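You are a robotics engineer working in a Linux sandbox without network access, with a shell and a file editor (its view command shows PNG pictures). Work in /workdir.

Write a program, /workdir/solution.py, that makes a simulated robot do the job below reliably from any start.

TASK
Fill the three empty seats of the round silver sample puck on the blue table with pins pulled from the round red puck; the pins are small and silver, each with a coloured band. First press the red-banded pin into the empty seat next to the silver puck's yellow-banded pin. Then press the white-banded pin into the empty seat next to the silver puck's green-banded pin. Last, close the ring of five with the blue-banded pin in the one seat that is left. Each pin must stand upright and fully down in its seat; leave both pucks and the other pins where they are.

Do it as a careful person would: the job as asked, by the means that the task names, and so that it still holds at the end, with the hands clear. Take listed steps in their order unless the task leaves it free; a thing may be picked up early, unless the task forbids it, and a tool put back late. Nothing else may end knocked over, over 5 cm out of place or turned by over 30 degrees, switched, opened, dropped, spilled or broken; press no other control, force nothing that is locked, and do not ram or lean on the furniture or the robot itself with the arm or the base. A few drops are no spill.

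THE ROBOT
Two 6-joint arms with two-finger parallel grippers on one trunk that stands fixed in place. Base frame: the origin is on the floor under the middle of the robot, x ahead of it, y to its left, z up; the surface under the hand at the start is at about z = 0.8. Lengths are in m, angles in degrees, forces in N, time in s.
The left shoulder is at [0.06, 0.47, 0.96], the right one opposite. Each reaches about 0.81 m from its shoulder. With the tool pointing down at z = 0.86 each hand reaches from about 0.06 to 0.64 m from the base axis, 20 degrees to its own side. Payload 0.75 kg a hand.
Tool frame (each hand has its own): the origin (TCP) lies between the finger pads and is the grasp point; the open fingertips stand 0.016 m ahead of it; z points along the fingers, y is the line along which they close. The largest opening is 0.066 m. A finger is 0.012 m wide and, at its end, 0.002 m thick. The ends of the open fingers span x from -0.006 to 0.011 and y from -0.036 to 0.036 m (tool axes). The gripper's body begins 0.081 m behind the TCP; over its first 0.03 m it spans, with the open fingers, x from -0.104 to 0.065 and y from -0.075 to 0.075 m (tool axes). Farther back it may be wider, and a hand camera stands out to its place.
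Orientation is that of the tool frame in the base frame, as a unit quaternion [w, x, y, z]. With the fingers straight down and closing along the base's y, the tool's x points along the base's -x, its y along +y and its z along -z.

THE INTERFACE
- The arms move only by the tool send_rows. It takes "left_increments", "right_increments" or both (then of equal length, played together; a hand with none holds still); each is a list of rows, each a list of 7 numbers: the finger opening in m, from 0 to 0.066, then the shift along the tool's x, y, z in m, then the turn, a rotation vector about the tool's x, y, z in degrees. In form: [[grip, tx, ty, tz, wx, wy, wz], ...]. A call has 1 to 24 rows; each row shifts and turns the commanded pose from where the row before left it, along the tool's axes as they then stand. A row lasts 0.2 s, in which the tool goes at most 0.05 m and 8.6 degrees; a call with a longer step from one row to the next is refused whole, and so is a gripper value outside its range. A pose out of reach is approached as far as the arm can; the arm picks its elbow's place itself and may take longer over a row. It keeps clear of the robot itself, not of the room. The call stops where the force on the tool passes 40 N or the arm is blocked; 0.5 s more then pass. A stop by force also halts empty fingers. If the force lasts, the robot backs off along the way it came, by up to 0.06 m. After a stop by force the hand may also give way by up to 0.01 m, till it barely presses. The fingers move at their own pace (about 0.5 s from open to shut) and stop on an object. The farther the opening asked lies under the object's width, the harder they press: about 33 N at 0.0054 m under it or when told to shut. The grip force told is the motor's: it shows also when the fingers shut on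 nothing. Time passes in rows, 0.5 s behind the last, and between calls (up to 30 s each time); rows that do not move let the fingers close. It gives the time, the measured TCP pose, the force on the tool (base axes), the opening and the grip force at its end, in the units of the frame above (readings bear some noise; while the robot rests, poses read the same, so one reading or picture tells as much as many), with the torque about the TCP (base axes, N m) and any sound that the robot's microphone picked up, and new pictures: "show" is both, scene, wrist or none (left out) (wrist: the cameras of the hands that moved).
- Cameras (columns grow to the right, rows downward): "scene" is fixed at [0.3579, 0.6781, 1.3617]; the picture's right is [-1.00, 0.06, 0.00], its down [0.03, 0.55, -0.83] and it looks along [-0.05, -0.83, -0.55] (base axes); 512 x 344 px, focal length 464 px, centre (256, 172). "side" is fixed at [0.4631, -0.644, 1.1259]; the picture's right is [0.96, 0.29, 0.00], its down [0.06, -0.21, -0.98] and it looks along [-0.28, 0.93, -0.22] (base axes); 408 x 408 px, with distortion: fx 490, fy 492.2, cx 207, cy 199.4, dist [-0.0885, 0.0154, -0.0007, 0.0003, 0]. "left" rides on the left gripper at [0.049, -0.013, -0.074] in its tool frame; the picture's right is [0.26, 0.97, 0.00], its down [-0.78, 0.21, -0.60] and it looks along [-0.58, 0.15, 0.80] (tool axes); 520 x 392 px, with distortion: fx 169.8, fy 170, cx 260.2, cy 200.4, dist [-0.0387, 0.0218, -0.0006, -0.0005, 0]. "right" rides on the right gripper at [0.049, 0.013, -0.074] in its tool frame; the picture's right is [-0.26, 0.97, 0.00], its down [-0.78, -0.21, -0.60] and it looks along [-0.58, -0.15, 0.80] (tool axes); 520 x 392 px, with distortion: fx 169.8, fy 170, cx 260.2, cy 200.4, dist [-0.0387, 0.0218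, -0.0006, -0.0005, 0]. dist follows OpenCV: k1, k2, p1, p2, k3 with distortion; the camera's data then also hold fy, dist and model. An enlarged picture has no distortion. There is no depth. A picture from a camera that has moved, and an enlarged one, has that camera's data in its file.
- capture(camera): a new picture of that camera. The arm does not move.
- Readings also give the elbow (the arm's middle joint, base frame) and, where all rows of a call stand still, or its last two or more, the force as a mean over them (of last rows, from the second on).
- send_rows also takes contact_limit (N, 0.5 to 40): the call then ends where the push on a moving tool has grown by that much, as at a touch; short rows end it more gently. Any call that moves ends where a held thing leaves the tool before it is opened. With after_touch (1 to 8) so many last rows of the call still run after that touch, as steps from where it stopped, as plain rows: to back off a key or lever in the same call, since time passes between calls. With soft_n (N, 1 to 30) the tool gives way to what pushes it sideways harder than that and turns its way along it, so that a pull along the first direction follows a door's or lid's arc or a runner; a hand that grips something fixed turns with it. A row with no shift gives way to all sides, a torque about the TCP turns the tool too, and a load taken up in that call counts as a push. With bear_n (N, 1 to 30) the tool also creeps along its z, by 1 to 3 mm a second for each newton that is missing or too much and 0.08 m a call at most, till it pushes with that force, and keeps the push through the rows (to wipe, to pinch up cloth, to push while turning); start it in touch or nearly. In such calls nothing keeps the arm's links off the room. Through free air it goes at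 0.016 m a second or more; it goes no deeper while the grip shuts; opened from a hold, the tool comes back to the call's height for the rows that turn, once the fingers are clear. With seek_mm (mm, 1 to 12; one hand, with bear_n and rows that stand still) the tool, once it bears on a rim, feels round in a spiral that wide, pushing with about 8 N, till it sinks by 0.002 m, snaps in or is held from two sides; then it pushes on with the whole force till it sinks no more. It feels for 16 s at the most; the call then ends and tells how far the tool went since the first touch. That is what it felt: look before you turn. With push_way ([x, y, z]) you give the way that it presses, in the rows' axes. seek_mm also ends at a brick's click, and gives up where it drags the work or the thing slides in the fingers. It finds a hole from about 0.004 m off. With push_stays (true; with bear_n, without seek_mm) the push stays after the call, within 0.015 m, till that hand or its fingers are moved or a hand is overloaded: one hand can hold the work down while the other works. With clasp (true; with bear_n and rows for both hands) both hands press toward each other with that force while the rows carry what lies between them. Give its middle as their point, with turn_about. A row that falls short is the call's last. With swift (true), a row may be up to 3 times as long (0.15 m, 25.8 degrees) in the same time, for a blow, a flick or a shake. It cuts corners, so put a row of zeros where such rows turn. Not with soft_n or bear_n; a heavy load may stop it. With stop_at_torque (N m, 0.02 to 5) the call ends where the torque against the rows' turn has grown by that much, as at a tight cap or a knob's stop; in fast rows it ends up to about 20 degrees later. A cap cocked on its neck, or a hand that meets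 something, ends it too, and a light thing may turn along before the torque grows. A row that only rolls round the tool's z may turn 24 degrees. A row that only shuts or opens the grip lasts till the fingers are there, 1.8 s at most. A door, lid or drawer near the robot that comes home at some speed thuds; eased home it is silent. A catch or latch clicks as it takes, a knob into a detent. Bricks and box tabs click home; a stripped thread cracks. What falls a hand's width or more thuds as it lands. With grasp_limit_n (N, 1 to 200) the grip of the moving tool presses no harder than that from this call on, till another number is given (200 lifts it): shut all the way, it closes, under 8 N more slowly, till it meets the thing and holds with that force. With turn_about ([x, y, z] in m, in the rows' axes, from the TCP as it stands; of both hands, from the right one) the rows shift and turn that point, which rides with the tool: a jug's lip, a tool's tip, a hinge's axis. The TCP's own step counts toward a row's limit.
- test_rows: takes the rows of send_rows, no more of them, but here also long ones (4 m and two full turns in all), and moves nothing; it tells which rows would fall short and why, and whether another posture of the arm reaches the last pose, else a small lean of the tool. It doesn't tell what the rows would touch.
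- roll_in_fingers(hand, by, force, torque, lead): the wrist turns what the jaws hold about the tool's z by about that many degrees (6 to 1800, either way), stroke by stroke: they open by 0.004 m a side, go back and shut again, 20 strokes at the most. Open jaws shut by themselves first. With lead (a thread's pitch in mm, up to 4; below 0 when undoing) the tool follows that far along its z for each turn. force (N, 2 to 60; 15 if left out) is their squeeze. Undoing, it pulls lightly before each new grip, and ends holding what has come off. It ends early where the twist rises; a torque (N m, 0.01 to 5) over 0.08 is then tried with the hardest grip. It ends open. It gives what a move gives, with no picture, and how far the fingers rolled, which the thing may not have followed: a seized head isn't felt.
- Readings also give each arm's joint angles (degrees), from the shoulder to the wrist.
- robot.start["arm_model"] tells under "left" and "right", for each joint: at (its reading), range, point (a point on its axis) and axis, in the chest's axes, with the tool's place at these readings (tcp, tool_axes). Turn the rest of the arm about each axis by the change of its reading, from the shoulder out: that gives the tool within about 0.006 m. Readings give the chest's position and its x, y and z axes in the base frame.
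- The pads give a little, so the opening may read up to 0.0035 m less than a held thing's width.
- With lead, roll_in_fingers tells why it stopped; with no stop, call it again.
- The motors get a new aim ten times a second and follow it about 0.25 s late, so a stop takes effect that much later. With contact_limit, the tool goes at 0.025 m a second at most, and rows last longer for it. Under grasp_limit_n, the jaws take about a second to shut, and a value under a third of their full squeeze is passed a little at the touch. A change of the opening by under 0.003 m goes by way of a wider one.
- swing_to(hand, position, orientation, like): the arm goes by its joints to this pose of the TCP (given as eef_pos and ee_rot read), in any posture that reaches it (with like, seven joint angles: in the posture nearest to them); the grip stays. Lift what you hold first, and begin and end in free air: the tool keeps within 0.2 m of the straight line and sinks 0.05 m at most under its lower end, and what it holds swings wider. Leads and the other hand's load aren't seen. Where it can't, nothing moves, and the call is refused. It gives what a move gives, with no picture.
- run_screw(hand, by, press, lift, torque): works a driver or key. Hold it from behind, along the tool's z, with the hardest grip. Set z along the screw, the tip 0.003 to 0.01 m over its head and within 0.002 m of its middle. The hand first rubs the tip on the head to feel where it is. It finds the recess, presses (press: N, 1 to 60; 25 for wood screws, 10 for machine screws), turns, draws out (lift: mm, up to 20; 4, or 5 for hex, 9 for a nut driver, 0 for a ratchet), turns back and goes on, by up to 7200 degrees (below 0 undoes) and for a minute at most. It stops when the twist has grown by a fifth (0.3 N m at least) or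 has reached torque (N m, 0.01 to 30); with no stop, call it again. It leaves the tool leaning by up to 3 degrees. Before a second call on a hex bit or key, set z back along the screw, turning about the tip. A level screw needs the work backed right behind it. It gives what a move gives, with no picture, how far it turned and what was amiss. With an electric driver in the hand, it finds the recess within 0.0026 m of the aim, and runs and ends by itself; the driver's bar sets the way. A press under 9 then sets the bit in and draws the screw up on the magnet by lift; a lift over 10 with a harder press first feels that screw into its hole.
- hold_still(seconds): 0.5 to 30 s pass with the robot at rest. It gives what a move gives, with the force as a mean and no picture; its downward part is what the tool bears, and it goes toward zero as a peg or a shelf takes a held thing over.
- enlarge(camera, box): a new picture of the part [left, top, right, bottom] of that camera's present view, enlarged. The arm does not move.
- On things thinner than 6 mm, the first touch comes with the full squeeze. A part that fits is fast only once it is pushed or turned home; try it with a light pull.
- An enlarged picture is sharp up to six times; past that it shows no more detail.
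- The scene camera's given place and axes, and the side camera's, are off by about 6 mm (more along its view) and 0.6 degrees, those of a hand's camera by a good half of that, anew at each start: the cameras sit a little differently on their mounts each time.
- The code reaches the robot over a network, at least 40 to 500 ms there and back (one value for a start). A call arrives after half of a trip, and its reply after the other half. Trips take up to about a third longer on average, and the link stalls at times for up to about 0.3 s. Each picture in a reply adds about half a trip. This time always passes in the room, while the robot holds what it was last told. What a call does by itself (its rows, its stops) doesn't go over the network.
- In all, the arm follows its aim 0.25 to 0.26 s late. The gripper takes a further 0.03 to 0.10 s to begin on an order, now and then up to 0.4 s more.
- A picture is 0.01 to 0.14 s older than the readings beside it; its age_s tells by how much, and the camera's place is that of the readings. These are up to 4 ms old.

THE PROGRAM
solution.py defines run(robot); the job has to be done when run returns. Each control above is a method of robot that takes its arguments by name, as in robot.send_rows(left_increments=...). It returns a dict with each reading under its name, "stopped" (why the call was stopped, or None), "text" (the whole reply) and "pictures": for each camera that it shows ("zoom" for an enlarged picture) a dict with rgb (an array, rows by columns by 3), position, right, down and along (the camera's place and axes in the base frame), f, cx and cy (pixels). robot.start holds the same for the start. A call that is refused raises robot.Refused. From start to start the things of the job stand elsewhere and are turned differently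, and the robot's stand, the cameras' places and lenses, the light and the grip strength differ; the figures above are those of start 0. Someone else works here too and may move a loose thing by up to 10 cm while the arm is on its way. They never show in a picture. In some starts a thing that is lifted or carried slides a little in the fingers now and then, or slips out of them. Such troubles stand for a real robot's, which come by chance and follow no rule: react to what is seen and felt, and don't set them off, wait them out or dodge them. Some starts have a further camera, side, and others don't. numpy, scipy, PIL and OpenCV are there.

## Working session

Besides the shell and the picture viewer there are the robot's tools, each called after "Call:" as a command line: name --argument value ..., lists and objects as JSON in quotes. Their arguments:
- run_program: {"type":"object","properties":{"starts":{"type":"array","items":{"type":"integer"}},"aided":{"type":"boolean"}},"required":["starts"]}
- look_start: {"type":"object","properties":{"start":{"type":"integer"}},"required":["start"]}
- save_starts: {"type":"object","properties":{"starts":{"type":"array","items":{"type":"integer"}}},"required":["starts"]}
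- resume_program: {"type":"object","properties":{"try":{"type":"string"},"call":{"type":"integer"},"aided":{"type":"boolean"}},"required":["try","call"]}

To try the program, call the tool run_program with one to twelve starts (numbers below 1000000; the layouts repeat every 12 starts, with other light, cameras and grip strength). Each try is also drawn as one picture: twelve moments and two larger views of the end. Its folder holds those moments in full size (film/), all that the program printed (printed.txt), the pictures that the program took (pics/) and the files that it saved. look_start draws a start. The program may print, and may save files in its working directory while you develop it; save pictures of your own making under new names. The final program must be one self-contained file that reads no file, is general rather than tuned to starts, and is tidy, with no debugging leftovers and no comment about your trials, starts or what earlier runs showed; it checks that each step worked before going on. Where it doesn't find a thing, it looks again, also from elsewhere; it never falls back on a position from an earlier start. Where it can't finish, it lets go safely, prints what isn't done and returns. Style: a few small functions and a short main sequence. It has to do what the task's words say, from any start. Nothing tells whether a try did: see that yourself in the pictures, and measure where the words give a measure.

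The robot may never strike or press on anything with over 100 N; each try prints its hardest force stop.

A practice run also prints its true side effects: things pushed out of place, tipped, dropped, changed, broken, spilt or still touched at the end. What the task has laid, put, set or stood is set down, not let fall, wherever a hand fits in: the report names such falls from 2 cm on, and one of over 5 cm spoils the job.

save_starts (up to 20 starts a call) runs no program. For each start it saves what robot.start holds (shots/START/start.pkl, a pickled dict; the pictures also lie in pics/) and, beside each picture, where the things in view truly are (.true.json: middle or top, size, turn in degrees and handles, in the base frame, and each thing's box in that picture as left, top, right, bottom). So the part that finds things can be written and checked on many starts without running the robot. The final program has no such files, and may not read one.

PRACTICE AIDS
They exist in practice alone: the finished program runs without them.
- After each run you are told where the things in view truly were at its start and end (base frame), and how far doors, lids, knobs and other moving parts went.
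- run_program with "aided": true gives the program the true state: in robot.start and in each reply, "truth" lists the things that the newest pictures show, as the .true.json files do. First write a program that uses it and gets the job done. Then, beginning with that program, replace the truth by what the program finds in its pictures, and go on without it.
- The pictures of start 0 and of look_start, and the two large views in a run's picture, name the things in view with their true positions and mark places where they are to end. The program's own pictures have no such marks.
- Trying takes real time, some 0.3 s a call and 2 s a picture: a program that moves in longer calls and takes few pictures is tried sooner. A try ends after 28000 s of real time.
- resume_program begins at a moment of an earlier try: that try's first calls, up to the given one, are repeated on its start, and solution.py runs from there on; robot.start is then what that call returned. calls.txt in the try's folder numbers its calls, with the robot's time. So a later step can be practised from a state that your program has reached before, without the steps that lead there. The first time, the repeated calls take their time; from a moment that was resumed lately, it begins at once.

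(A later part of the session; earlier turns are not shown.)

```bash
cd /workdir && ls && wc -l src/* && cat src/d_arm.py src/g_plan.py
```

```text
data
dev
pics
runs
shots
solution.py
src
start0
tr.py
  102 src/a_head.py
  148 src/b_fit.py
   94 src/c_models.py
  136 src/d_arm.py
  164 src/e_see.py
  152 src/f_hand.py
   54 src/g_plan.py
  293 src/h_job.py
 1143 total
# ---------------------------------------------------------------- the arm

PARKED = (0.27, 0.42, 1.08)


class Arm:
    """Kinematics and motion of one arm with soft, sticky joints."""

    JOINTS = [0, 1, 3, 4, 5, 6]
    FINE = [1, 3, 4, 5]

    def __init__(self, robot, name):
        self.robot, self.name = robot, name
        model = robot.start["arm_model"][name]
        chest = frame(np.array(robot.start["chest axes"]).T, robot.start["chest position"])
        self.zero = np.radians(model["at"])[self.JOINTS]
        self.limits = np.radians(model["range"])[self.JOINTS]
        self.pivots = carry(chest, np.array(model["point"])[self.JOINTS])
        self.axes = unit(np.array(model["axis"])[self.JOINTS] @ chest[:3, :3].T)
        self.tool = chest @ frame(Rot.from_matrix(np.array(model["tool_axes"]).T).as_matrix(), model["tcp"])
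        self.shoulder = self.pivots[1]
        self.sag = np.radians([0, -0.65, 0, 0, -0.15, 0])
        self.friction = np.radians([0.15, 1.15, 0.4, 0.15, 0.21, 0.14])
        self.read(robot.start)
        self.aim, self.grip = self.pose, min(self.gap, 0.066)

    def forward(self, q):
        """The tool's pose and the Jacobian, for one set of joint angles or many."""
        link, ways, places = frame(position=np.zeros(q.shape[:-1] + (3,))), [], []
        for k, (axis, pivot) in enumerate(zip(self.axes, self.pivots)):
            ways.append(link[..., :3, :3] @ axis)
            places.append(link[..., :3, :3] @ pivot + link[..., :3, 3])
            turn = Rot.from_rotvec(axis * (q - self.zero)[..., k, None]).as_matrix()
            link = link @ frame(turn, pivot - turn @ pivot)
        pose = link @ self.tool
        columns = [np.concatenate([np.cross(w, pose[..., :3, 3] - p), w], -1) for w, p in zip(ways, places)]
        return pose, np.stack(columns, -1)

    def inverse(self, goal, q):
        for _ in range(40):
            pose, jac = self.forward(q)
            back = jac.swapaxes(-1, -2)
            step = np.linalg.solve(back @ jac + 1e-5 * np.eye(6), back @ between(pose, goal)[..., None])[..., 0]
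            size = np.abs(step).max(-1, keepdims=True)
            q = np.clip(q + step * 0.25 / np.maximum(size, 0.25), *self.limits.T)
            if size.max() < 1e-6:
                break
        return q

    def read(self, reply):
        """Take the joint angles, made finer by the pose that is told with them."""
        w, x, y, z = reply[self.name + "_ee_rot"]
        told = frame(Rot.from_quat([x, y, z, w]).as_matrix(), reply[self.name + "_eef_pos"])
        q = np.radians(reply[self.name + "_joint angles"])[self.JOINTS]
        pose, jac = self.forward(q)
        weight = np.array([6, 6, 6, 0.75, 0.75, 0.75])
        jac = jac * weight[:, None]
        self.q = q + np.linalg.solve(jac.T @ jac + np.eye(6), jac.T @ (weight * between(pose, told)))
        self.pose = self.forward(self.q)[0]
        self.gap = reply[self.name + "_finger_gap"]

    def send(self, poses):
        rows = []
        for pose in poses:
            step = np.linalg.inv(self.aim) @ pose
            rows.append([self.grip, *step[:3, 3].tolist(), *Rot.from_matrix(step[:3, :3]).as_rotvec(True).tolist()])
            self.aim = pose
        for first in range(0, len(rows), 24):
            reply = self.robot.send_rows(**{self.name + "_increments": rows[first:first + 24]}, show="none")
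            self.read(reply)
            if reply["stopped"]:
                self.aim = self.pose
                return False
        return True

    def follow(self, path, learn):
        """Go through these joint angles. Each joint is led by its friction and left in the middle of it.

        The shoulder's sag and friction grow with the reach. What is missed corrects both for the next time.
        """
        path = np.array(path)
        ways = np.diff(path, axis=0)
        ways = np.sign(ways) * (np.abs(ways) * len(ways) > np.radians(0.02))
        reach = np.linalg.norm((self.forward(path)[0][:, :3, 3] - self.shoulder)[:, :2], axis=1)
        load = np.radians(np.outer(reach - 0.55, np.eye(6)[1]))
        middle = path + self.sag - 3.5 * load
        aims = middle + np.vstack([ways[:1], ways]) * (self.friction + 1.2 * load)
        done = self.send(self.forward(np.vstack([aims, aims[-1], aims[-1], middle[-1]]))[0])
        dbg('      dq', np.degrees(path[-1] - path[0]), 'miss', np.degrees(self.q - path[-1]), 'sag', np.degrees(self.sag), np.degrees(self.friction), '%.2f' % reach[-1])
        if done:
            short = learn * np.clip(path[-1] - self.q, -0.012, 0.012)
            self.sag = self.sag + short
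            self.friction = np.maximum(self.friction + short * ways[-1] * [0.2, 0.8, 0.2, 0.1, 0.2, 0.1], 0)
        return done

    def move(self, goal, pace=0.02):
        """Take the tool along a straight line. On a stretched arm the joints' friction alone can stop a call."""
        for _ in range(6):
            step = between(self.pose, goal)
            count = int(np.ceil(max(np.linalg.norm(step[:3]) / pace, np.linalg.norm(step[3:]) / 0.07, 1)))
            path = [self.q]
            for k in range(1, count + 1):
                path.append(self.inverse(stepped(self.pose, step * k / count), path[-1]))
            if self.follow(path, 0.4) or np.linalg.norm(between(self.pose, goal)[:3]) < 0.012:
                return
        raise Trouble(f"the {self.name} arm is blocked")

    def rates(self, q, point):
        """How a point in tool axes moves with each joint, and how the fingers' line of closing tips."""
        pose, jac = self.forward(q)
        return np.vstack([jac[:3] + np.cross(jac[3:].T, pose[:3, :3] @ point).T, np.cross(pose[:3, 1], UP) @ jac[3:]])

    def nudge(self, point, shift, learn=0.25):
        """Shift a point by the shoulder's pitch and the wrist alone, which is finer than with all joints."""
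        count = int(np.linalg.norm(shift) / (3 * MM)) + 1
        path = [self.q]
        for _ in range(count):
            step = np.zeros(6)
            step[self.FINE] = np.linalg.solve(self.rates(path[-1], point)[:, self.FINE], np.r_[shift / count, 0])
            path.append(path[-1] + step)
        self.follow(path, learn)

    def dip(self, point, depth):
        """Lower a point by the shoulder's pitch alone; what it meets is pressed softly."""
        step = np.eye(6)[1] * -depth / self.rates(self.q, point)[2, 1]
        self.follow(np.linspace(self.q, self.q + step, int(depth / (2 * MM)) + 2), 0)

    def set_grip(self, opening):
        self.grip = opening
        self.send([self.aim] * 5)

    def park(self, place):
        """Hang the fingers straight down at this place, mirrored to the arm's own side."""
        self.move(frame(position=place * np.sign([1, self.shoulder[1], 1])) @ leaning(0), 0.03)


# ---------------------------------------------------------------- choosing how to hold the hand

TILTS = np.arange(15, 46, 3)
SWINGS = np.arange(-60, 61, 10)
NOTHING = np.zeros((0, 3))
OUT_OF_REACH = 1000


def strain(hand, spot, obstacles, foot):
    """How awkward it is to bring the foot onto this spot at the best heading, and that heading."""
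    out = bearing(spot[:3, 3] - hand.shoulder)
    goals = spot @ turned(out + SWINGS - bearing(spot[:3, 0])) @ np.linalg.inv(foot)
    q = hand.inverse(goals, np.tile(np.radians([-out, 35, 80, 0, 50, 0]), (len(goals), 1)))
    short = np.linalg.norm(between(hand.forward(q)[0], goals), axis=1) > MM
    room = np.array([finger_clearance(carry(np.linalg.inv(goal @ hand.tips), obstacles), OPEN).min(initial=9)
                     for goal in goals])
    elbow, wrist = np.degrees(q[:, 2]), np.degrees(q[:, 4])
    cost = (np.maximum(3.5 - room, 0) ** 2 + (np.maximum(55 - elbow, 0) / 6) ** 2
            + (np.maximum(30 - wrist, 0) / 8) ** 2 + (SWINGS / 30) ** 2 + OUT_OF_REACH * short)
    best = cost.argmin()
    strain.last = room[best], elbow[best], wrist[best], SWINGS[best]  # dbg(
    return cost[best], out + SWINGS[best]


def best_tilt(hand, *visits):
    """The tilt that suits all these spots, each given with the obstacles around it."""
    costs = [sum(strain(hand, *visit, hand.pinch(tilt))[0] for visit in visits) + ((tilt - 24) / 15) ** 2
             for tilt in TILTS]
    return TILTS[np.argmin(costs)]


def facing(hand, spot, obstacles):
    """The spot, turned to the heading at which the hand comes to it best."""
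    cost, heading = strain(hand, spot, obstacles, hand.foot)
    dbg('  facing cost %.1f' % cost, 'clr %.1f el %.0f w %.0f sw %d' % strain.last)
    if cost >= OUT_OF_REACH:
        raise Trouble(f"the {hand.name} arm does not reach far enough")
    return spot @ turned(heading - bearing(spot[:3, 0]))


def reach(hand, puck):
    return np.linalg.norm((puck.pose[:3, 3] - hand.shoulder)[:2])


def free_place(hands, pucks, seen):
    """A place on the table, near its middle, where neither a pin nor a hand that holds it is over a puck."""
    x = min(puck.pose[0, 3] for puck in pucks) - 0.01
    for y in sorted(np.arange(-0.5, 0.5, 0.01), key=abs):
        place = np.array([x, y, seen.pose[2, 3] - (PUCK_TOP - TABLE)])
        under = np.array([place + back * unit(hand.shoulder - place) for hand in hands for back in (0, 0.1)])
        if all(np.linalg.norm((under - puck.pose[:3, 3])[:, :2], axis=1).min() > 0.08 for puck in pucks):
            return frame(seen.pose[:3, :3], place)
```

```bash
cd /workdir && cat src/a_head.py src/h_job.py
```

```text
"""Move three sample pins from the red puck into the empty seats of the silver puck.

The hand's camera sees the fingertips, the held pin and the puck in one picture. Edge models of
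all three are fitted to it, and the hand is steered by where they lie relative to each other.
"""
from contextlib import suppress
from functools import cache, partial

import cv2
import numpy as np
from scipy.optimize import linear_sum_assignment
from scipy.spatial.transform import Rotation as Rot

MM = 1e-3
UP = np.array([0.0, 0.0, 1.0])
TABLE = 0.8
PUCK_TOP = TABLE + 22 * MM
RING_HEIGHT, WAIST = 3, 4.5  # mm over the puck's top face and the pin's foot
OPEN, GENTLE, FIRM = 0.016, 0.009, 0.0
SEATS = np.array([[21 * np.cos(a), 21 * np.sin(a), 0] for a in np.radians(72 * np.arange(5))]) * MM

# Circular edges as (radius, height) in mm, over the puck's top face or the pin's foot.
PUCK_EDGES = [(32.6, 0.0), (33.5, -0.88), (33.5, -6.6), (33.5, -15.4), (3.6, 0.15)]
RING_EDGES = [(9.27, 2.75), (7.28, 2.88), (9.35, 0.0), (7.25, 0.0)]
PIN_EDGES = [(5.9, 0.35), (5.1, 1.85), (5.3, 3.2), (5.3, 5.2), (5.1, 6.15), (2.2, 8.0)]


class Trouble(Exception):
    """The job cannot go on."""


class Lost(Exception):
    """A puck or the held pin is not where it was; a new look is needed."""


# ---------------------------------------------------------------- poses

def unit(v):
    return v / np.linalg.norm(v, axis=-1, keepdims=True)


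def frame(rotation=np.eye(3), position=(0, 0, 0)):
    out = np.zeros(np.broadcast_shapes(np.shape(rotation)[:-2], np.shape(position)[:-1]) + (4, 4))
    out[..., :3, :3], out[..., :3, 3], out[..., 3, 3] = rotation, position, 1
    return out


def shifted(x=0.0, y=0.0, z=0.0):
    return frame(position=np.array([x, y, z]) * MM)


def square_grid(half, step):
    """Level points round the origin, from mm."""
    steps = np.arange(-half, half + step / 2, step) * MM
    return np.stack(np.meshgrid(steps, steps, 0), -1)[:, :, 0]


def carry(pose, points):
    return points @ pose[:3, :3].T + pose[:3, 3]


def stepped(pose, step):
    return frame(Rot.from_rotvec(step[3:]).as_matrix() @ pose[:3, :3], pose[:3, 3] + step[:3])


def between(a, b):
    """The shift and turn, in base axes, that lead from pose a to pose b."""
    turn = Rot.from_matrix(b[..., :3, :3] @ a[..., :3, :3].swapaxes(-1, -2)).as_rotvec()
    return np.concatenate([b[..., :3, 3] - a[..., :3, 3], turn], -1)


def spread(shift, turn):
    """How far a pose may be off, from mm and degrees."""
    return np.diag(np.r_[np.ones(3) * shift * MM, np.ones(3) * np.radians(turn)])


def turned_spread(pose, shift, turn):
    """The same, given along the pose's own axes."""
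    return np.kron(np.eye(2), pose[:3, :3]) @ spread(shift, turn)


def turned(heading):
    return frame(Rot.from_euler("z", heading, degrees=True).as_matrix())


def pitched(angle):
    return frame(Rot.from_euler("y", angle, degrees=True).as_matrix())


def leaning(tilt):
    """Tool axes with the fingers pointing down and, by this tilt, toward +x."""
    return pitched(180 - tilt)


def bearing(v):
    return np.degrees(np.arctan2(v[1], v[0]))


def lean(pose):
    return np.degrees(np.arccos(np.clip(pose[2, 2], -1, 1)))


# ---------------------------------------------------------------- looking

def spot(robot, puck, cameras):
    """Find the puck's rough place in the first of these cameras that shows it."""
    return any(puck.spot(View(robot.capture(camera=name)["pictures"][name]))
               for name in cameras if name in robot.start["pictures"])


def locate(robot, hands, puck):
    """Where no camera shows the puck, take the arms out of the view, then let their cameras look over the table."""
    for lookout in (PARKED, (0.40, 0.25, 1.02), (0.42, 0.13, 1.0), None):
        if spot(robot, puck, ["scene", "side", "left", "right"]):
            dbg('  spot', puck.name, puck.pose[:3, 3] * 1e3)
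            return
        for hand in hands if lookout else []:
            hand.park(lookout)
    raise Trouble(f"the {puck.name} is not found")


def hover(hand, pose, aside=0):
    """Bring the fingers well over this pose and all pins, coming in from above; short of it on a stretched arm."""
    out = pose[:3, 3] - hand.shoulder
    short = np.clip((np.linalg.norm(out[:2]) - 0.62) / MM / 3, 0, 27)
    height = 48 + max(PUCK_TOP - pose[2, 3], 0) / MM
    above = pose @ turned(bearing(out) - bearing(pose[:3, 0])) @ shifted(-short, aside, height)
    if not hand.holding:
        hand.foot = hand.pinch(best_tilt(hand, (above, NOTHING)))
    goal = facing(hand, above, NOTHING)
    if (hand.pose @ hand.foot)[2, 3] > goal[2, 3] + 0.08:
        hand.bring_foot(goal @ shifted(x=-60, z=70), 0.03)
    hand.rise(42)
    hand.bring_foot(goal, 0.015)


def survey(hand, puck, as_expected):
    """Read the puck's pins from close by; again from elsewhere while it is not found or not as expected."""
    cameras, reads = ["scene", "side", hand.name], 0
    for aside in (0, 30, -30, 0, 30):
        hover(hand, puck.pose, aside)
        if not hand.tips_seen:
            hand.see_tips()
        view = hand.zoom(carry(puck.pose, RIM[:, :3]), 1.7)
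        if puck.find(view, hand.hidden(view)) and hand.tips_seen:
            puck.read_pins(hand.track(puck, far=True))
            dbg('  survey', puck.name, {c: int(puck.seat_of(c)) if puck.is_seated(c) else p[:3, 3] * 1e3 for c, p in puck.pins.items()}, 'rim %.1f' % max([0] + [flange_heights(p)[1] for p in puck.pins.values()]), puck.pose[:3, 3] * 1e3, 'lean %.1f' % lean(puck.pose), 'ok' if as_expected() else 'UNEXPECTED')
            reads += 1
            if as_expected() or reads == 3:
                return
        else:
            dbg('  NOT FOUND', puck.name)
            hand.withdraw()
            spot(hand.robot, puck, cameras)
            cameras = cameras[-1:] + cameras[:-1]
    raise Trouble(f"the {puck.name} is not made out")


def find_stray(hand, colour, first, red, silver):
    """Look for the pin at a first place on the table, then all along its way from puck to puck."""
    ends = np.array([[*puck.pose[:2, 3], first[2, 3]] for puck in (red, silver)])
    for pose in [first] + [frame(first[:3, :3], [1 - t, t] @ ends) for t in (0.5, 0.8, 0.2, 1, 0)]:
        with suppress(Trouble):
            hover(hand, pose)
            stray = Stray(colour, pose, (red, silver))
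            for candidate in stray.candidates(hand.zoom(carry(pose, RIM[:, :3]), 2.2)):
                view = hand.zoom(carry(candidate, stray.EXTENT), 1.3)
                if stray.stands_at(view, candidate, hand.hidden(view)):
                    dbg('  stray', colour, stray.pose[:3, 3] * 1e3)
                    hover(hand, stray.pose)
                    hand.track(stray, far=True)
                    return stray
    raise Trouble(f"the {colour}-banded pin is not found standing")


# ---------------------------------------------------------------- taking and setting a pin

PIN_LOOKS_HIGH = 0.35  # mm by which the camera sees a held pin too high
DIP_OVERRUN = 0.45  # mm by which a dip passes the ring beyond its aim


def visit(thing, point, colour):
    """The spot at this point of a thing, and what is in the way of the fingers that have this pin there."""
    return thing.pose @ frame(position=point), thing.obstacles(colour)


def approach(hand, thing, point, colour, height):
    """Bring the foot to this height over a point of the thing. Gives that place, turned as the hand is."""
    place = np.linalg.inv(thing.pose) @ facing(hand, *visit(thing, point, colour))
    for level in (height + 12, height, height, height):
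        hand.bring_foot(thing.pose @ place @ shifted(z=level), 0.008)
        hand.track(thing, far=True)
        off = np.linalg.inv(thing.pose @ place) @ hand.pose @ hand.foot
        dbg('  coarse', mmdeg(between(np.eye(4), off)))
        if level == height and lean(off) < 1.2 and np.linalg.norm(off[:2, 3]) < 4 * MM:
            break
    return place


def lower(hand, thing, place, aim_height, tolerance, overshoot):
    """Line the foot up in the air, then dip it on the shoulder's arc, which is to cross the place's axis at
    aim_height. It never steers in touch, so the puck is not dragged. Gives where the foot came to rest."""
    dipped, height = False, None
    for tries in range(20):
        spot = thing.pose @ place
        at = hand.offset(spot)
        arc = spot[:3, :3].T @ hand.rates(hand.q, hand.foot[:3, 3])[:3, 1]
        miss = np.linalg.norm(at - aim_height * UP - arc / arc[2] * (at[2] - aim_height))
        dbg('  lower at', at, 'miss %.2f' % miss, 'dipped' if dipped else '')
        if dipped and (at[2] < aim_height + 0.7 or at[2] > height - 0.4):
            return at
        dipped, height = tries and miss < tolerance + 0.02 * tries and at[2] < 8.5, at[2]
        if dipped:
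            hand.dip(hand.foot[:3, 3], (height + overshoot) * MM)
        else:
            hand.shift_foot(spot, aim_height * UP + arc / arc[2] * (10 - aim_height if height > 14 else 3.5))
        hand.track(thing)
    raise Lost("the hand does not settle")


def pick(hand, thing, colour, goal):
    """Take this pin, with the hand at a tilt that also suits the visit at the goal.
    Beside a seated pin the fingers come to rest on the ring; beside a loose one they stop by sight."""
    pin, loose = thing.pins[colour], not thing.is_seated(colour)
    waist = carry(pin, WAIST * MM * UP)
    point = np.r_[waist[:2], flange_heights(pin)[0] * MM]
    tilt = best_tilt(hand, visit(thing, point, colour), goal)
    dbg('==', colour, hand.name, 'tilt', tilt, 'from', thing.name, point * 1e3, 'loose' if loose else '')
    hand.foot = hand.pinch(tilt)
    place = approach(hand, thing, point, colour, 22)
    misses = (lower(hand, thing, place, 0, 1.0, 0.3 if loose else 1.5) for _ in range(6))
    if not any((np.abs(miss) < [1.3, 1.7, 1.3]).all() for miss in misses):
        raise Lost("the fingers do not get down beside the pin")
    swing = tipped(np.degrees(np.arcsin(pin[:3, 2] @ place[:3, 0])))
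    if loose: dbg('  LEAN', np.degrees(np.arcsin(pin[:3, 2] @ place[:3, :2])))
    hand.grasp(colour, thing.pose @ frame(place[:3, :3], waist - WAIST * MM * UP) @ swing, loose)
    hand.shift_foot(thing.pose @ place, 26 * UP)
    hand.see_pin()


def best_aim(hits):
    """The aim, in mm from where the seat is seen, that most likely gets the foot in after it met the ring here."""
    grid = np.stack(np.meshgrid(*[np.linspace(-3, 3, 61)] * 2), -1)
    belief = np.exp(-0.5 * ((grid / [0.7, 0.5]) ** 2).sum(-1))
    for hit in hits:
        belief *= np.clip(np.linalg.norm(grid - hit, axis=-1) - 0.5, 0.05, 1)
    return grid.reshape(-1, 2)[cv2.GaussianBlur(belief, (0, 0), 5).argmax()] - [DIP_OVERRUN, 0]


def insert(hand, puck, k):
    """Press the held pin into seat k, and let go once its whole foot is seen to be down inside the ring.
    One that has tipped in the fingers is let go with its low edge on the seat's floor, and settles by itself."""
    seat, hits = approach(hand, puck, SEATS[k], hand.holding, 24), []
    for tries in range(8):
        dbg('  aim', best_aim(hits))
        lower(hand, puck, seat @ shifted(*best_aim(hits)), 2.2, 0.7, 1.5)
        hand.dip(hand.foot[:3, 3], 6 * MM)
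        hand.track(puck)
        pin = np.linalg.inv(puck.pose) @ hand.pose @ frame(hand.pin[:3, :3], hand.foot[:3, 3])
        low, high = flange_heights(pin) - PIN_LOOKS_HIGH
        dbg('  pressed', hand.offset(puck.pose @ seat), 'rim %.2f %.2f' % (low, high))
        if high < 1.7 or (tries >= 2 and low < 0.8):
            hand.release(puck.pose @ seat)
            return
        too_high = min(low, high - RING_HEIGHT, key=abs)
        if too_high < 1.8:
            hand.anchor(0.7 * too_high)
        hits.append(hand.offset(puck.pose @ seat)[:2])
    raise Lost("the pin does not go into its seat")


def set_down(hand, place):
    """Stand the held pin on the table: lower it, held gently lest it shoot out, till it sinks no more."""
    hover(hand, place)
    place = facing(hand, place, NOTHING)
    hand.bring_foot(place @ shifted(z=16), 0.008)
    hand.set_grip(GENTLE)
    for _ in range(8):
        height = hand.offset(place)[2]
        hand.dip(hand.foot[:3, 3], 8 * MM)
        dbg('  set down', height, hand.offset(place))
        if hand.offset(place)[2] > height - 1.5:
            break
    hand.release(frame(place[:3, :3], (hand.pose @ hand.foot)[:3, 3]))


# ---------------------------------------------------------------- the job

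ORDER = ("red", "white", "blue")
LONGEST_REACH = 0.735


class Job:
    def __init__(self, robot):
        self.robot = robot
        self.hands = [Hand(robot, name) for name in ("left", "right")]
        self.pucks = self.red, self.silver = Puck("red"), Puck("silver")
        self.hand = self.helper = None

    def prepare(self):
        """Find the pucks and choose the arm. Only where neither reaches both does the other help."""
        for puck in self.pucks:
            locate(self.robot, self.hands, puck)
        self.hand, other = sorted(self.hands, key=lambda hand: max(reach(hand, puck) for puck in self.pucks))
        if max(reach(self.hand, puck) for puck in self.pucks) > LONGEST_REACH:
            self.hand, other = sorted(self.hands, key=lambda hand: reach(hand, self.silver) - reach(hand, self.red))
            self.helper = other
        other.park(PARKED)

    def seats(self):
        """Each colour's seat: red goes beside yellow, white beside green, and blue between them."""
        yellow, green = self.silver.seat_of("yellow"), self.silver.seat_of("green")
        if yellow is None or green is None or (yellow - green) % 5 not in (1, 4):
            return {}
        return {colour: (yellow + n * (yellow - green)) % 5 for n, colour in enumerate(("red", "blue", "white"), 1)}

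    def seated(self):
        return {c for c, k in self.seats().items() if self.silver.is_seated(c) and self.silver.seat_of(c) == k}

    def check(self, placed):
        """Look which pins stand upright and fully down in their seats; more than once if it is not these."""
        survey(self.hand, self.silver,
               lambda: self.seats() and self.seated() == placed == {*self.silver.pins} & {*ORDER})
        if not self.seats():
            raise Trouble("the silver puck's yellow and green pins are not seen side by side")
        return self.seated()

    def in_red_puck(self, hand, colour):
        survey(hand, self.red, lambda: self.red.is_seated(colour))
        return colour in self.red.pins

    def free_place(self, hand):
        return free_place(self.hands, self.pucks, self.red if hand is self.helper else self.silver)

    def hand_over(self, colour):
        """The helper stands the pin on the table, where the working hand reaches it."""
        self.hand.retire()
        for _ in range(4):
            with suppress(Lost):
                if not self.helper.holding and self.in_red_puck(self.helper, colour):
                    pick(self.helper, self.red, colour, (self.free_place(self.helper), NOTHING))
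                if self.helper.holding:
                    set_down(self.helper, self.free_place(self.helper))
                break
        self.helper.retire()

    def source(self, colour):
        """What the pin is to be taken from: the red puck, unless it has slipped onto the silver one or the table."""
        if colour in self.silver.pins:
            return self.silver
        if self.helper:
            self.hand_over(colour)
        elif self.in_red_puck(self.hand, colour):
            return self.red
        return find_stray(self.hand, colour, self.free_place(self.hand), *self.pucks)

    def fill(self):
        """Work on the first pin that is not both pressed in and seen seated, till all three are."""
        placed = set()
        for _ in range(16):
            try:
                placed &= self.check(placed)
                colour = self.hand.holding or next((colour for colour in ORDER if colour not in placed), None)
                if not colour:
                    return
                k = self.seats()[colour]
                if self.hand.holding:
                    insert(self.hand, self.silver, k)
                    placed.add(colour)
                else:
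                    pick(self.hand, self.source(colour), colour, visit(self.silver, SEATS[k], colour))
            except Lost as why:
                dbg('Lost', why)
                print(f"Looking again: {why}.")
        raise Trouble("too many tries failed")

    def finish(self):
        """Leave the hands empty and clear."""
        for hand in filter(None, (self.helper, self.hand)):
            with suppress(Trouble, Lost, self.robot.Refused):
                if hand.holding:
                    set_down(hand, self.free_place(hand))
            with suppress(Trouble, Lost, self.robot.Refused):
                hand.retire()


def run(robot):
    job = Job(robot)
    try:
        job.prepare()
        job.fill()
    except (Trouble, robot.Refused) as why:
        dbg('Trouble', why)
        print(f"Not done, as {why}. Pins not seen seated: {', '.join(c for c in ORDER if c not in job.seated())}.")
    job.finish()
```

```bash
cd /workdir && cat src/f_hand.py && cat dev/show.sh && dev/show.sh 034_start38 "." 200 | tail -40
```

```text
# ---------------------------------------------------------------- the hand and its camera

class Hand(Arm):
    """An arm with its camera. In tool axes, `tips` is where the fingers end, `pin` the held pin as the camera
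    makes it out, and `foot` where a pin's foot is or will be, with the axes in which it is to stand upright."""

    def __init__(self, robot, name):
        super().__init__(robot, name)
        self.lens = View(robot.start["pictures"][name])
        self.mount = np.linalg.inv(self.pose) @ self.lens.pose
        self.tips, self.tips_seen = shifted(2.5, 0, 16), False
        self.foot = self.pinch(20)
        self.pin = self.holding = None

    def pinch(self, tilt):
        """Where a pin's foot stands when the fingers' lower corners have it at this tilt."""
        ahead = 0.5 / np.tan(np.radians(tilt)) - 0.55
        return self.tips @ shifted(6, 0, 0.4) @ np.linalg.inv(leaning(tilt)) @ shifted(ahead, 0, -RING_HEIGHT)

    def send(self, poses):
        done = super().send(poses)
        if self.holding and self.gap < 0.006:
            self.holding = None
            self.set_grip(OPEN)
            raise Lost("the pin is not in the fingers")
        return done

    def zoom(self, points, margin):
        self.lens.pose = self.pose @ self.mount
        uv, full = self.lens.project(points), self.lens.size
        low, high = uv.min(0), uv.max(0)
        size = full * np.clip(((high - low) / full).max() * margin, 1 / 6, 1)
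        corner = np.clip((low + high - size) / 2, 0, full - size)
        box = np.r_[np.ceil(corner), np.floor(corner + size)].astype(int).tolist()
        view = View(self.robot.enlarge(camera=self.name, box=box)["pictures"]["zoom"])
        view.pose = self.lens.pose
        return view

    def hidden(self, view):
        """A mask of what the fingers and the held pin cover."""
        y = self.gap / MM / 2
        finger = np.array([[s * (5.5 + slope * d), y - 0.7 + out * (3.3 + 0.5 * d), -d]
                           for s in (1, -1) for d in (-0.5, 45) for out, slope in ((0, 0.35), (1, 0.2))]) * MM
        solids = [carry(self.pose @ self.tips, finger * [1, s, 1]) for s in (1, -1)]
        if self.holding:
            solids.append(carry(self.pose @ self.pin, circles([(6.4, 0), (5.6, 7)])[:, :3]))
        mask = np.zeros(view.rgb.shape[:2], np.float32)
        for points in solids:
            cv2.fillConvexPoly(mask, cv2.convexHull(view.project(points).astype(np.int32)), 1)
        return mask

    def see_tips(self):
        """Measure where the fingers' ends lie for this camera."""
        self.set_grip(0.05)
        edges, tips = finger_edges(self.gap), self.pose @ self.tips
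        view = self.zoom(carry(tips, edges[:, :3]), 1.3)
        tips, quality = fit(view, tips, lambda _: edges, spread(3, 0.3), **WIDE_SEARCH)
        dbg('  tips %.2f' % quality, mmdeg(between(self.tips, np.linalg.inv(self.pose) @ tips)))
        if quality > 0.6:
            self.tips, self.tips_seen = np.linalg.inv(self.pose) @ tips, True
        self.set_grip(OPEN)

    def see_pin(self, view=None, margin=0.09):
        """Measure how the held pin sits in the fingers. It counts as slid only where that fits better by a margin."""
        before = self.pose @ self.pin
        view = view or self.zoom(carry(before, 8 * MM * UP)[None], 1)
        model = partial(pin_edges, view)
        pin, quality = refine(view, before, model(before), before, spread(0.15, 1))
        shift = pin[:3, 3] - before[:3, 3]
        shift -= self.ray() * (self.ray() @ shift)
        swung = [before @ tipped(angle) for angle in (-14, -8, 8, 14)]
        fits = [refine(view, pose, model(pose), pose, spread(0.5, 2)) for pose in swung]
        doubt = turned_spread(before, [1.3, 0.3, 1.3], [1.5, 7, 0.1])
        fits.append(fit(view, before, model, doubt, count=2400))
        if max(quality, best_of(fits)[1]) < 0.36:
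            fits.append(fit(view, before, model, 2.2 * doubt, **WIDE_SEARCH))
        slid, better = best_of(fits)
        if better > quality + margin:
            pin, quality, shift = slid, better, slid[:3, 3] - before[:3, 3]
        dbg('    pin q %.2f %.2f' % (quality, better), 'SLID' if quality == better and margin > 0 else '', mmdeg(between(np.eye(4), np.linalg.inv(before) @ pin))[:5], 'corner at', carry(np.linalg.inv(pin) @ self.pose @ self.tips, np.array([6, 0, 0.4]) * MM) / MM, 'lean %.1f' % lean(np.linalg.inv(self.pose @ self.foot) @ pin), 'gap', self.gap)
        if quality < 0.22:
            raise Lost("the held pin is not made out")
        self.pin = np.linalg.inv(self.pose) @ pin
        self.foot[:3, 3] += shift @ self.pose[:3, :3]

    def ray(self):
        return unit(self.pose[:3, :3] @ (self.foot[:3, 3] - self.mount[:3, 3]))

    def anchor(self, deeper):
        """Depth is what the camera tells worst. Move the foot along the line of sight by so many mm."""
        dbg('    anchor %.2f' % deeper)
        self.foot[:3, 3] += np.clip(deeper, -1.2, 1.2) * MM * self.ray() @ self.pose[:3, :3]

    def track(self, thing, far=False):
        """Measure the thing and the held pin anew; from close by, in one picture."""
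        points = carry(thing.pose, thing.EXTENT)
        close = self.holding and not far
        if close:
            points = np.vstack([points, carry(self.pose @ self.pin, np.outer([0, 20 * MM], UP))])
        view = self.zoom(points, 1.15 if far else 1.08)
        if self.holding:
            self.see_pin(view if close else None)
        if not far and thing.fit(view, thing.pose, spread(1.5, 0.8), self.hidden(view)):
            return view
        if not thing.fit(view, thing.pose, spread(4, 2.5), self.hidden(view), **WIDE_SEARCH):
            raise Lost(f"the {thing.name} is not where it was")
        return view

    def offset(self, spot):
        """Where the foot is from this spot, in mm."""
        return (np.linalg.inv(spot) @ self.pose @ self.foot)[:3, 3] / MM

    def shift_foot(self, spot, to):
        self.nudge(self.foot[:3, 3], spot[:3, :3] @ (to - self.offset(spot)) * MM)

    def bring_foot(self, pose, pace=0.02):
        self.move(pose @ np.linalg.inv(self.foot), pace)

    def grasp(self, colour, pin, loose):
        """Close on a pin with this pose, which tells its depth better than the picture of it in the fingers.
        A loose pin is lifted clear before it is squeezed."""
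        self.pin = np.linalg.inv(self.pose) @ pin
        self.foot[:3, 3] = stood = self.pin[:3, 3]
        self.holding = colour
        if loose:
            self.set_grip(GENTLE)
            self.nudge(stood, 8 * MM * UP)
        self.set_grip(FIRM)
        self.see_pin(margin=-1)
        self.anchor(0.7 * self.ray() @ self.pose[:3, :3] @ (stood - self.foot[:3, 3]) / MM)

    def release(self, spot):
        self.holding = None
        self.set_grip(OPEN)
        self.shift_foot(spot, 26 * UP)

    def rise(self, height):
        """Lift the foot to at least this height in mm over the pucks."""
        short = PUCK_TOP + height * MM - (self.pose @ self.foot)[2, 3]
        if short > 8 * MM:
            self.nudge(self.foot[:3, 3], short * UP)

    def withdraw(self):
        self.rise(40)
        self.bring_foot(self.pose @ self.foot @ shifted(x=-90, z=70))

    def retire(self):
        if (self.pose @ self.foot)[2, 3] < PUCK_TOP + 0.1:
            self.withdraw()
        self.park(PARKED)


#!/bin/bash
# show.sh run [pattern]
grep -E "${2:-==|lower at|pressed|survey|!!|facing|Trouble|Lost|spot|tips|anchor|SLID|NOT|stray|DROP|set down|cand|band }" runs/$1/out.txt | cut -c1-${3:-130}
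104   coarse [ 0.66  2.75 25.92  0.16  0.01  0.45]
104   lower at [ 0.66  2.75 25.92] miss 2.52 
105       dq [ 0.    1.51  0.    0.94 -0.9  -1.52] miss [ 0.02 -0.51  0.02 -0.84 -0.1   0.7 ] sag [ 0.03 -0.64  0.71  0.36 -0.88 -0.38] [0.16 0.93 0.34 0.23 0.04 0.24] 0.70
106     fit red puck q 0.59 [-0.5  -0.33  0.32  0.08  0.01 -0.03]
106   lower at [ 1.12  3.86 15.2 ] miss 2.20 
107       dq [ 0.    0.49  0.    1.1   0.08 -1.77] miss [-0.01  0.04  0.04 -0.22 -0.04 -0.05] sag [ 0.02 -0.51  0.71  0.53 -0.86 -0.55] [0.16 1.03 0.34 0.25 0.04 0.26] 0.70
108     fit red puck q 0.59 [-0.32 -0.31 -0.13 -0.05  0.01 -0.01]
108   lower at [0.66 2.13 9.19] miss 1.17 
109       dq [ 0.    0.52  0.    0.63 -0.03 -1.11] miss [-0.02  0.06 -0.02  0.18 -0.06 -0.28] sag [ 0.02 -0.52  0.69  0.59 -0.85 -0.54] [0.16 1.02 0.34 0.25 0.04 0.26] 0.70
110     fit red puck q 0.56 [ 0.17 -0.69  0.48 -0.16 -0.11  0.08]
110   lower at [0.03 0.41 2.66] miss 0.39 
111       dq [0.   0.34 0.   0.   0.   0.  ] miss [-0.02 -0.21 -0.2  -0.11  0.27  0.2 ] sag [ 0.03 -0.54  0.7   0.54 -0.83 -0.47] [0.16 1.01 0.34 0.25 0.04 0.25] 0.70
112     fit red puck q 0.55 [-0.6   0.26 -0.08  0.04  0.2   0.02]
112   lower at [0.13 0.89 2.13] miss 0.65 dipped
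113       dq [0.  0.3 0.  0.  0.  0. ] miss [ 0.02 -0.03 -0.21 -0.63 -0.09  0.67] sag [ 0.03 -0.54  0.7   0.54 -0.83 -0.47] [0.16 1.01 0.34 0.25 0.04 0.25] 0.70
114     fit red puck q 0.56 [ 0.23  0.18 -0.2   0.1  -0.11 -0.02]
114   lower at [0.13 1.66 0.13] miss 1.65 dipped
116     pin q 0.39 0.39  [-0.91  1.17  0.12 -2.42  1.55] corner at [1.05 0.31 3.01] lean 3.4 gap 0.0095
116     anchor 0.50
117       dq [ 0.   -2.34  0.   -0.16  1.75  0.44] miss [ 0.01  0.4  -0.3  -0.13  0.01  0.09] sag [ 0.03 -0.54  0.7   0.54 -0.83 -0.47] [0.16 1.01 0.34 0.25 0.04 0.25] 0.70
118     pin q 0.64 0.64 SLID [ 0.54  0.45 -0.17  1.37 -0.19] corner at [ 0.52 -0.06  3.18] lean 2.0 gap 0.0095
118   facing cost 1.0 clr 9.0 el 120 w 32 sw 30
119       dq [ 0.   -2.36  0.   -0.82  1.41  1.58] miss [-0.02  0.12  0.01 -0.19 -0.25  0.08] sag [ 0.03 -0.64  0.77  0.57 -0.84 -0.49] [0.16 1.09 0.34 0.24 0.04 0.25] 0.70
120       dq [  1.98 -41.18  73.46 -94.04  -7.24 139.4 ] miss [-0.02 -0.23  0.54  1.34 -0.56 -1.07] sag [ 0.03 -0.67  0.77  0.62 -0.77 -0.51] [0.16 1.12 0.34 0.24 0.05 0.24] 0.46
121     colour silver puck 0.98 0.93
121     fit silver puck q 0.61 [ 0.23 -0.06 -0.48 -0.44 -0.13  0.34]
123     pin q 0.61 0.61 SLID [-0.26  0.21 -1.76  0.48 -2.26] corner at [ 0.97 -0.23  4.9 ] lean 2.4 gap 0.0094
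123     fit silver puck q 0.55 [ 0.04 -0.08 -0.37 -0.   -0.13 -0.09]
123     pin [21.63  0.7   0.01] lean 1 q 0.58 [112.52  30.91  26.66]
123     pin [-16.5   12.84   0.02] lean 0 q 0.57 [171.56 163.38 150.56]
123     pin [-16.95 -12.51  -0.09] lean 0 q 0.56 [32.94 83.4  45.41]
123     pin [  6.62 -19.89   0.05] lean 1 q 0.53 [126.19  96.19  26.  ]
123   survey silver puck {'red': 0, 'white': 2, 'green': 3, 'yellow': 4} rim 0.1 [388.6  153.17 821.62] lean 4.8 ok
123   facing cost 1.6 clr 9.0 el 125 w 24 sw -30
124       dq [ -25.73   -1.95    2.91  136.4    -6.74 -196.88] miss [  12.42   -2.73    4.57 -127.39  -23.45  155.69] sag [ 0.04 -0.57  0.56  0.34 -0.55 -0.24] [0.16 1.04 0.29 0.27 0.1  0.27] 0.44
126     pin q 0.59 0.58  [-0.01  0.06 -0.03 -0.01  0.15] corner at [ 0.97 -0.29  4.94] lean 2.3 gap 0.0094
126     fit silver puck q 0.54 [ 1.51 -0.41 -3.79 -0.48 -1.09  0.07]
126   coarse [ 6.5  -9.43 43.1  -1.77  0.81 25.93]
126 Trouble row 1 steps farther than a row can; nothing moved
126   facing cost 0.5 clr 9.0 el 94 w 28 sw 20
```

```bash
cd /workdir && cat src/e_see.py && cat dev/hook.py
```

```text
# ---------------------------------------------------------------- finding the pucks and their pins

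HUES = {"red": (100, 24, 19), "yellow": (140, 110, 28), "green": (28, 68, 35), "blue": (30, 35, 78)}
BANDS = [*HUES, "white"]
RIM = circles([(33.2, -0.4)], spacing=6)
NEEDLE = np.outer([12, 15, 18], UP) * MM


def wall_colour(view, pose, radius, height):
    """The colour of a round thing's wall where it faces the camera."""
    a = np.radians(bearing(carry(np.linalg.inv(pose), view.eye)) + np.linspace(-50, 50, 21))
    return view.colour(carry(pose, np.c_[radius * np.cos(a), radius * np.sin(a), 0 * a + height] * MM))


def band_colour(view, pin):
    return wall_colour(view, pin, 5.3, 4.1)


def likeness(colour):
    """How like each of the bands this colour is."""
    logs = np.log(np.array([colour, *HUES.values()]) + 5.0)
    chroma, *hues = logs - logs.mean(1, keepdims=True)
    along, strength = unit(np.array(hues)) @ chroma, np.linalg.norm(chroma)
    return np.r_[along - np.sqrt(np.maximum(strength ** 2 - along ** 2, 0)), 0.4 - strength]


class Thing:
    """Something that holds or is a pin, with its pose as the working hand sees it.

    `pins` gives the pose on it of each colour's pin; EXTENT is what a picture of it has to show.
    """

    def fit(self, view, prior, doubt, hidden, **effort):
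        def model(pose):
            edges = self.edges(view, pose)
            return edges[sample(hidden, view.project(carry(pose, edges[:, :3]))) < 0.5] if len(edges) else edges

        pose, quality = fit(view, prior, model, doubt, **effort)
        dbg('    fit', self.name, 'q %.2f' % quality, mmdeg(between(prior, pose)))
        if quality > self.GOOD_FIT:
            self.pose = pose
        return quality > self.GOOD_FIT

    def seat_of(self, colour):
        """The seat that this pin is in or over, if any."""
        near = np.linalg.norm(SEATS - self.pins.get(colour, frame())[:3, 3], axis=1) < 5 * MM
        return near.argmax() if near.any() else None

    def is_seated(self, colour):
        """Whether this pin stands upright and fully down in a seat."""
        return self.seat_of(colour) is not None and flange_heights(self.pins[colour])[1] < 1.6


class Puck(Thing):
    """A puck with five ringed seats. Its origin is the middle of its top face."""

    GOOD_FIT = 0.39
    EXTENT = np.vstack([RIM[:, :3], SEATS + 19 * MM * UP])

    def __init__(self, colour):
        self.name, self.is_red = colour + " puck", colour == "red"
        self.pose, self.pins = None, {}

    def edges(self, view, pose):
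        return puck_edges(view, pose, self.pins.values())

    def obstacles(self, but=None):
        needles = [carry(self.pose @ pin, NEEDLE) for colour, pin in self.pins.items() if colour != but]
        return np.reshape(needles, (-1, 3))

    def covers(self, view, points):
        """Which of these points lie under or behind the puck for this camera."""
        eye, points = (carry(np.linalg.inv(self.pose), p) for p in (view.eye, points))
        crossing = points + (eye - points) * points[..., 2:] / (points[..., 2:] - eye[2])
        off = np.minimum(*(np.linalg.norm(p[..., :2], axis=-1) for p in (points, crossing)))
        return (points[..., 2] < -5 * MM) & (off < 34 * MM)

    def has_colour(self, view, pose):
        """Glare can wash out the top, so the near wall is looked at too."""
        top = circles([(10, 0), (31, 0)], spacing=4)[:, :3]
        colours = view.colour(carry(pose, top)), wall_colour(view, pose, 33.5, -3)
        dbg('    colour', self.name, *[np.round(c[0] / c[1], 2) for c in colours])
        return any(red > 1.5 * green for red, green, _ in colours) == self.is_red

    def spot(self, view):
        """Look all over the table for a disc of the puck's size and colour."""
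        grid = np.stack(np.meshgrid(np.arange(0.25, 0.78, 0.003), np.arange(-0.55, 0.55, 0.003), PUCK_TOP), -1)[:, :, 0]
        large = 66 * MM * view.f[0] / np.linalg.norm(grid - view.eye, axis=-1) > 22
        for pose, score in likely_poses(view, frame(position=grid), large, RIM, 0.7, 13):
            if score > 0.48 and self.has_colour(view, pose):
                self.pose = pose
                return True
        return False

    def find(self, view, hidden):
        """Fit the puck near its rough place, whichever way it is turned."""
        body = circles(PUCK_EDGES[:2] + PUCK_EDGES[4:], spacing=1)
        pose = search(view, self.pose, body, spread(10, 3), 9000, (3, 2.2, 1.6, 1.2, 0.9, 0.6, 0.4))
        rings = np.vstack([circles(RING_EDGES[:2], seat) for seat in SEATS])
        field = view.blurred(3)
        pose = max((pose @ turned(a) for a in range(-36, 36, 2)),
                   key=lambda p: agreement(field, *outline(view, p, rings)))
        return self.has_colour(view, pose) and self.fit(view, pose, spread(4, 3), hidden, **WIDE_SEARCH)

    def pin_fits(self, view):
        """Fit a pin all over the play of each seat, then at the likeliest places beside the plainly seated ones."""
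        def fitted(pose):
            return refine(view, pose, pin_edges(view, pose, 3), pose, spread([0.6, 0.6, 0.2], 1.7))

        play = np.vstack([SEATS] + [circles([(0.9, 0)], seat, 0.7)[:, :3] for seat in SEATS])
        fits, grid = [fitted(pose) for pose in self.pose @ frame(position=play)], self.pose @ resting_poses()
        free = np.all([apart(grid, pose) for pose, quality in fits if quality > 0.5], 0)
        others = likely_poses(view, grid, free, pin_edges(view, self.pose, 3)[::3], 1.5, 1)
        fits += [fitted(pose) for pose, _ in others[:30]]
        return [(np.linalg.inv(self.pose) @ pose, quality) for pose, quality in fits]

    def read_pins(self, view):
        """Of fits that overlap the best counts, and in doubt the lowest."""
        pins = []
        for pin, quality in sorted(self.pin_fits(view), key=lambda f: abs(flange_heights(f[0])) @ [0.035, 0.01] - f[1]):
            if quality > 0.35 and all(apart(pin, other) for other in pins):
                pins.append(pin)
                dbg('    pin', pin[:3, 3] * 1e3, 'lean %.0f q %.2f' % (lean(pin), quality), band_colour(view, self.pose @ pin))
        match = np.reshape([likeness(band_colour(view, self.pose @ pin)) for pin in pins], (-1, 5))
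        self.pins = {BANDS[band]: pins[row] for row, band in zip(*linear_sum_assignment(match, maximize=True))}


class Stray(Thing):
    """A pin that stands free on the table."""

    GOOD_FIT = 0.4
    EXTENT = circles([(10, 0), (10, 19)], spacing=8)[:, :3]

    def __init__(self, colour, pose, pucks):
        self.name, self.pose, self.pucks = colour + "-banded pin", pose, pucks
        self.pins = {colour: frame()}

    def in_sight(self, view, points):
        return ~np.any([puck.covers(view, points) for puck in self.pucks], 0)

    def edges(self, view, pose):
        edges = pin_edges(view, pose)
        shown = self.in_sight(view, carry(pose, edges[:, :3]))
        return edges[shown & (shown.mean() > 0.6)]

    def fit(self, view, prior, doubt, hidden, **_):
        """So small a thing needs a fine search and tells little of its lean, which is that of the table."""
        return super().fit(view, prior, doubt * [1, 1, 1, 0.3, 0.3, 0.3], hidden, count=12000)

    def obstacles(self, _):
        return np.vstack([part for puck in self.pucks for part in (puck.obstacles(), carry(puck.pose, RIM[:, :3]))])

    def candidates(self, view):
        """The poses round the present one at which a pin most likely stands."""
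        grid = self.pose @ frame(position=square_grid(70, 1.2))
        allowed = self.in_sight(view, grid[..., :3, 3] + 6 * MM * UP)
        return [pose for pose, _ in likely_poses(view, grid, allowed, pin_edges(view, self.pose)[::4], 1.5, 8)[:5]]

    def stands_at(self, view, pose, hidden):
        found = self.fit(view, pose, spread(4, 3), hidden)
        if found: dbg('    band', band_colour(view, self.pose), likeness(band_colour(view, self.pose)))
        return found and BANDS[likeness(band_colour(view, self.pose)).argmax()] in self.pins




import builtins, pickle, time, traceback
np.set_printoptions(precision=2, suppress=True, linewidth=220)
_F = open('out.txt', 'w'); LOG = []
def dbg(*a): builtins.print('%3d' % (len(LOG) - 1), *a, file=_F, flush=True)
def mmdeg(s): return np.r_[s[:3] * 1e3, np.degrees(s[3:])]
class Spy:
    def __init__(s, robot): s._r = robot; s.start = robot.start; s.Refused = robot.Refused; LOG.append(('start', {}, robot.start))
    def __getattr__(s, n):
        def f(**kw):
            r = getattr(s._r, n)(**kw); LOG.append((n, kw, r))
            if r.get('stopped') or 'sound' in r['text'] or 'heard' in r['text']: dbg('   !!', n, r.get('stopped'), [l for l in r['text'].split('\n') if not l.startswith(('left_', 'right_', 'chest', 'truth'))])
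            return r
        return f
_run = run
def run(robot):
    try: _run(Spy(robot))
    except Exception: dbg(traceback.format_exc()); print('EXC', traceback.format_exc().splitlines()[-1])
    finally: pickle.dump(LOG, open('log.pkl', 'wb'))
```

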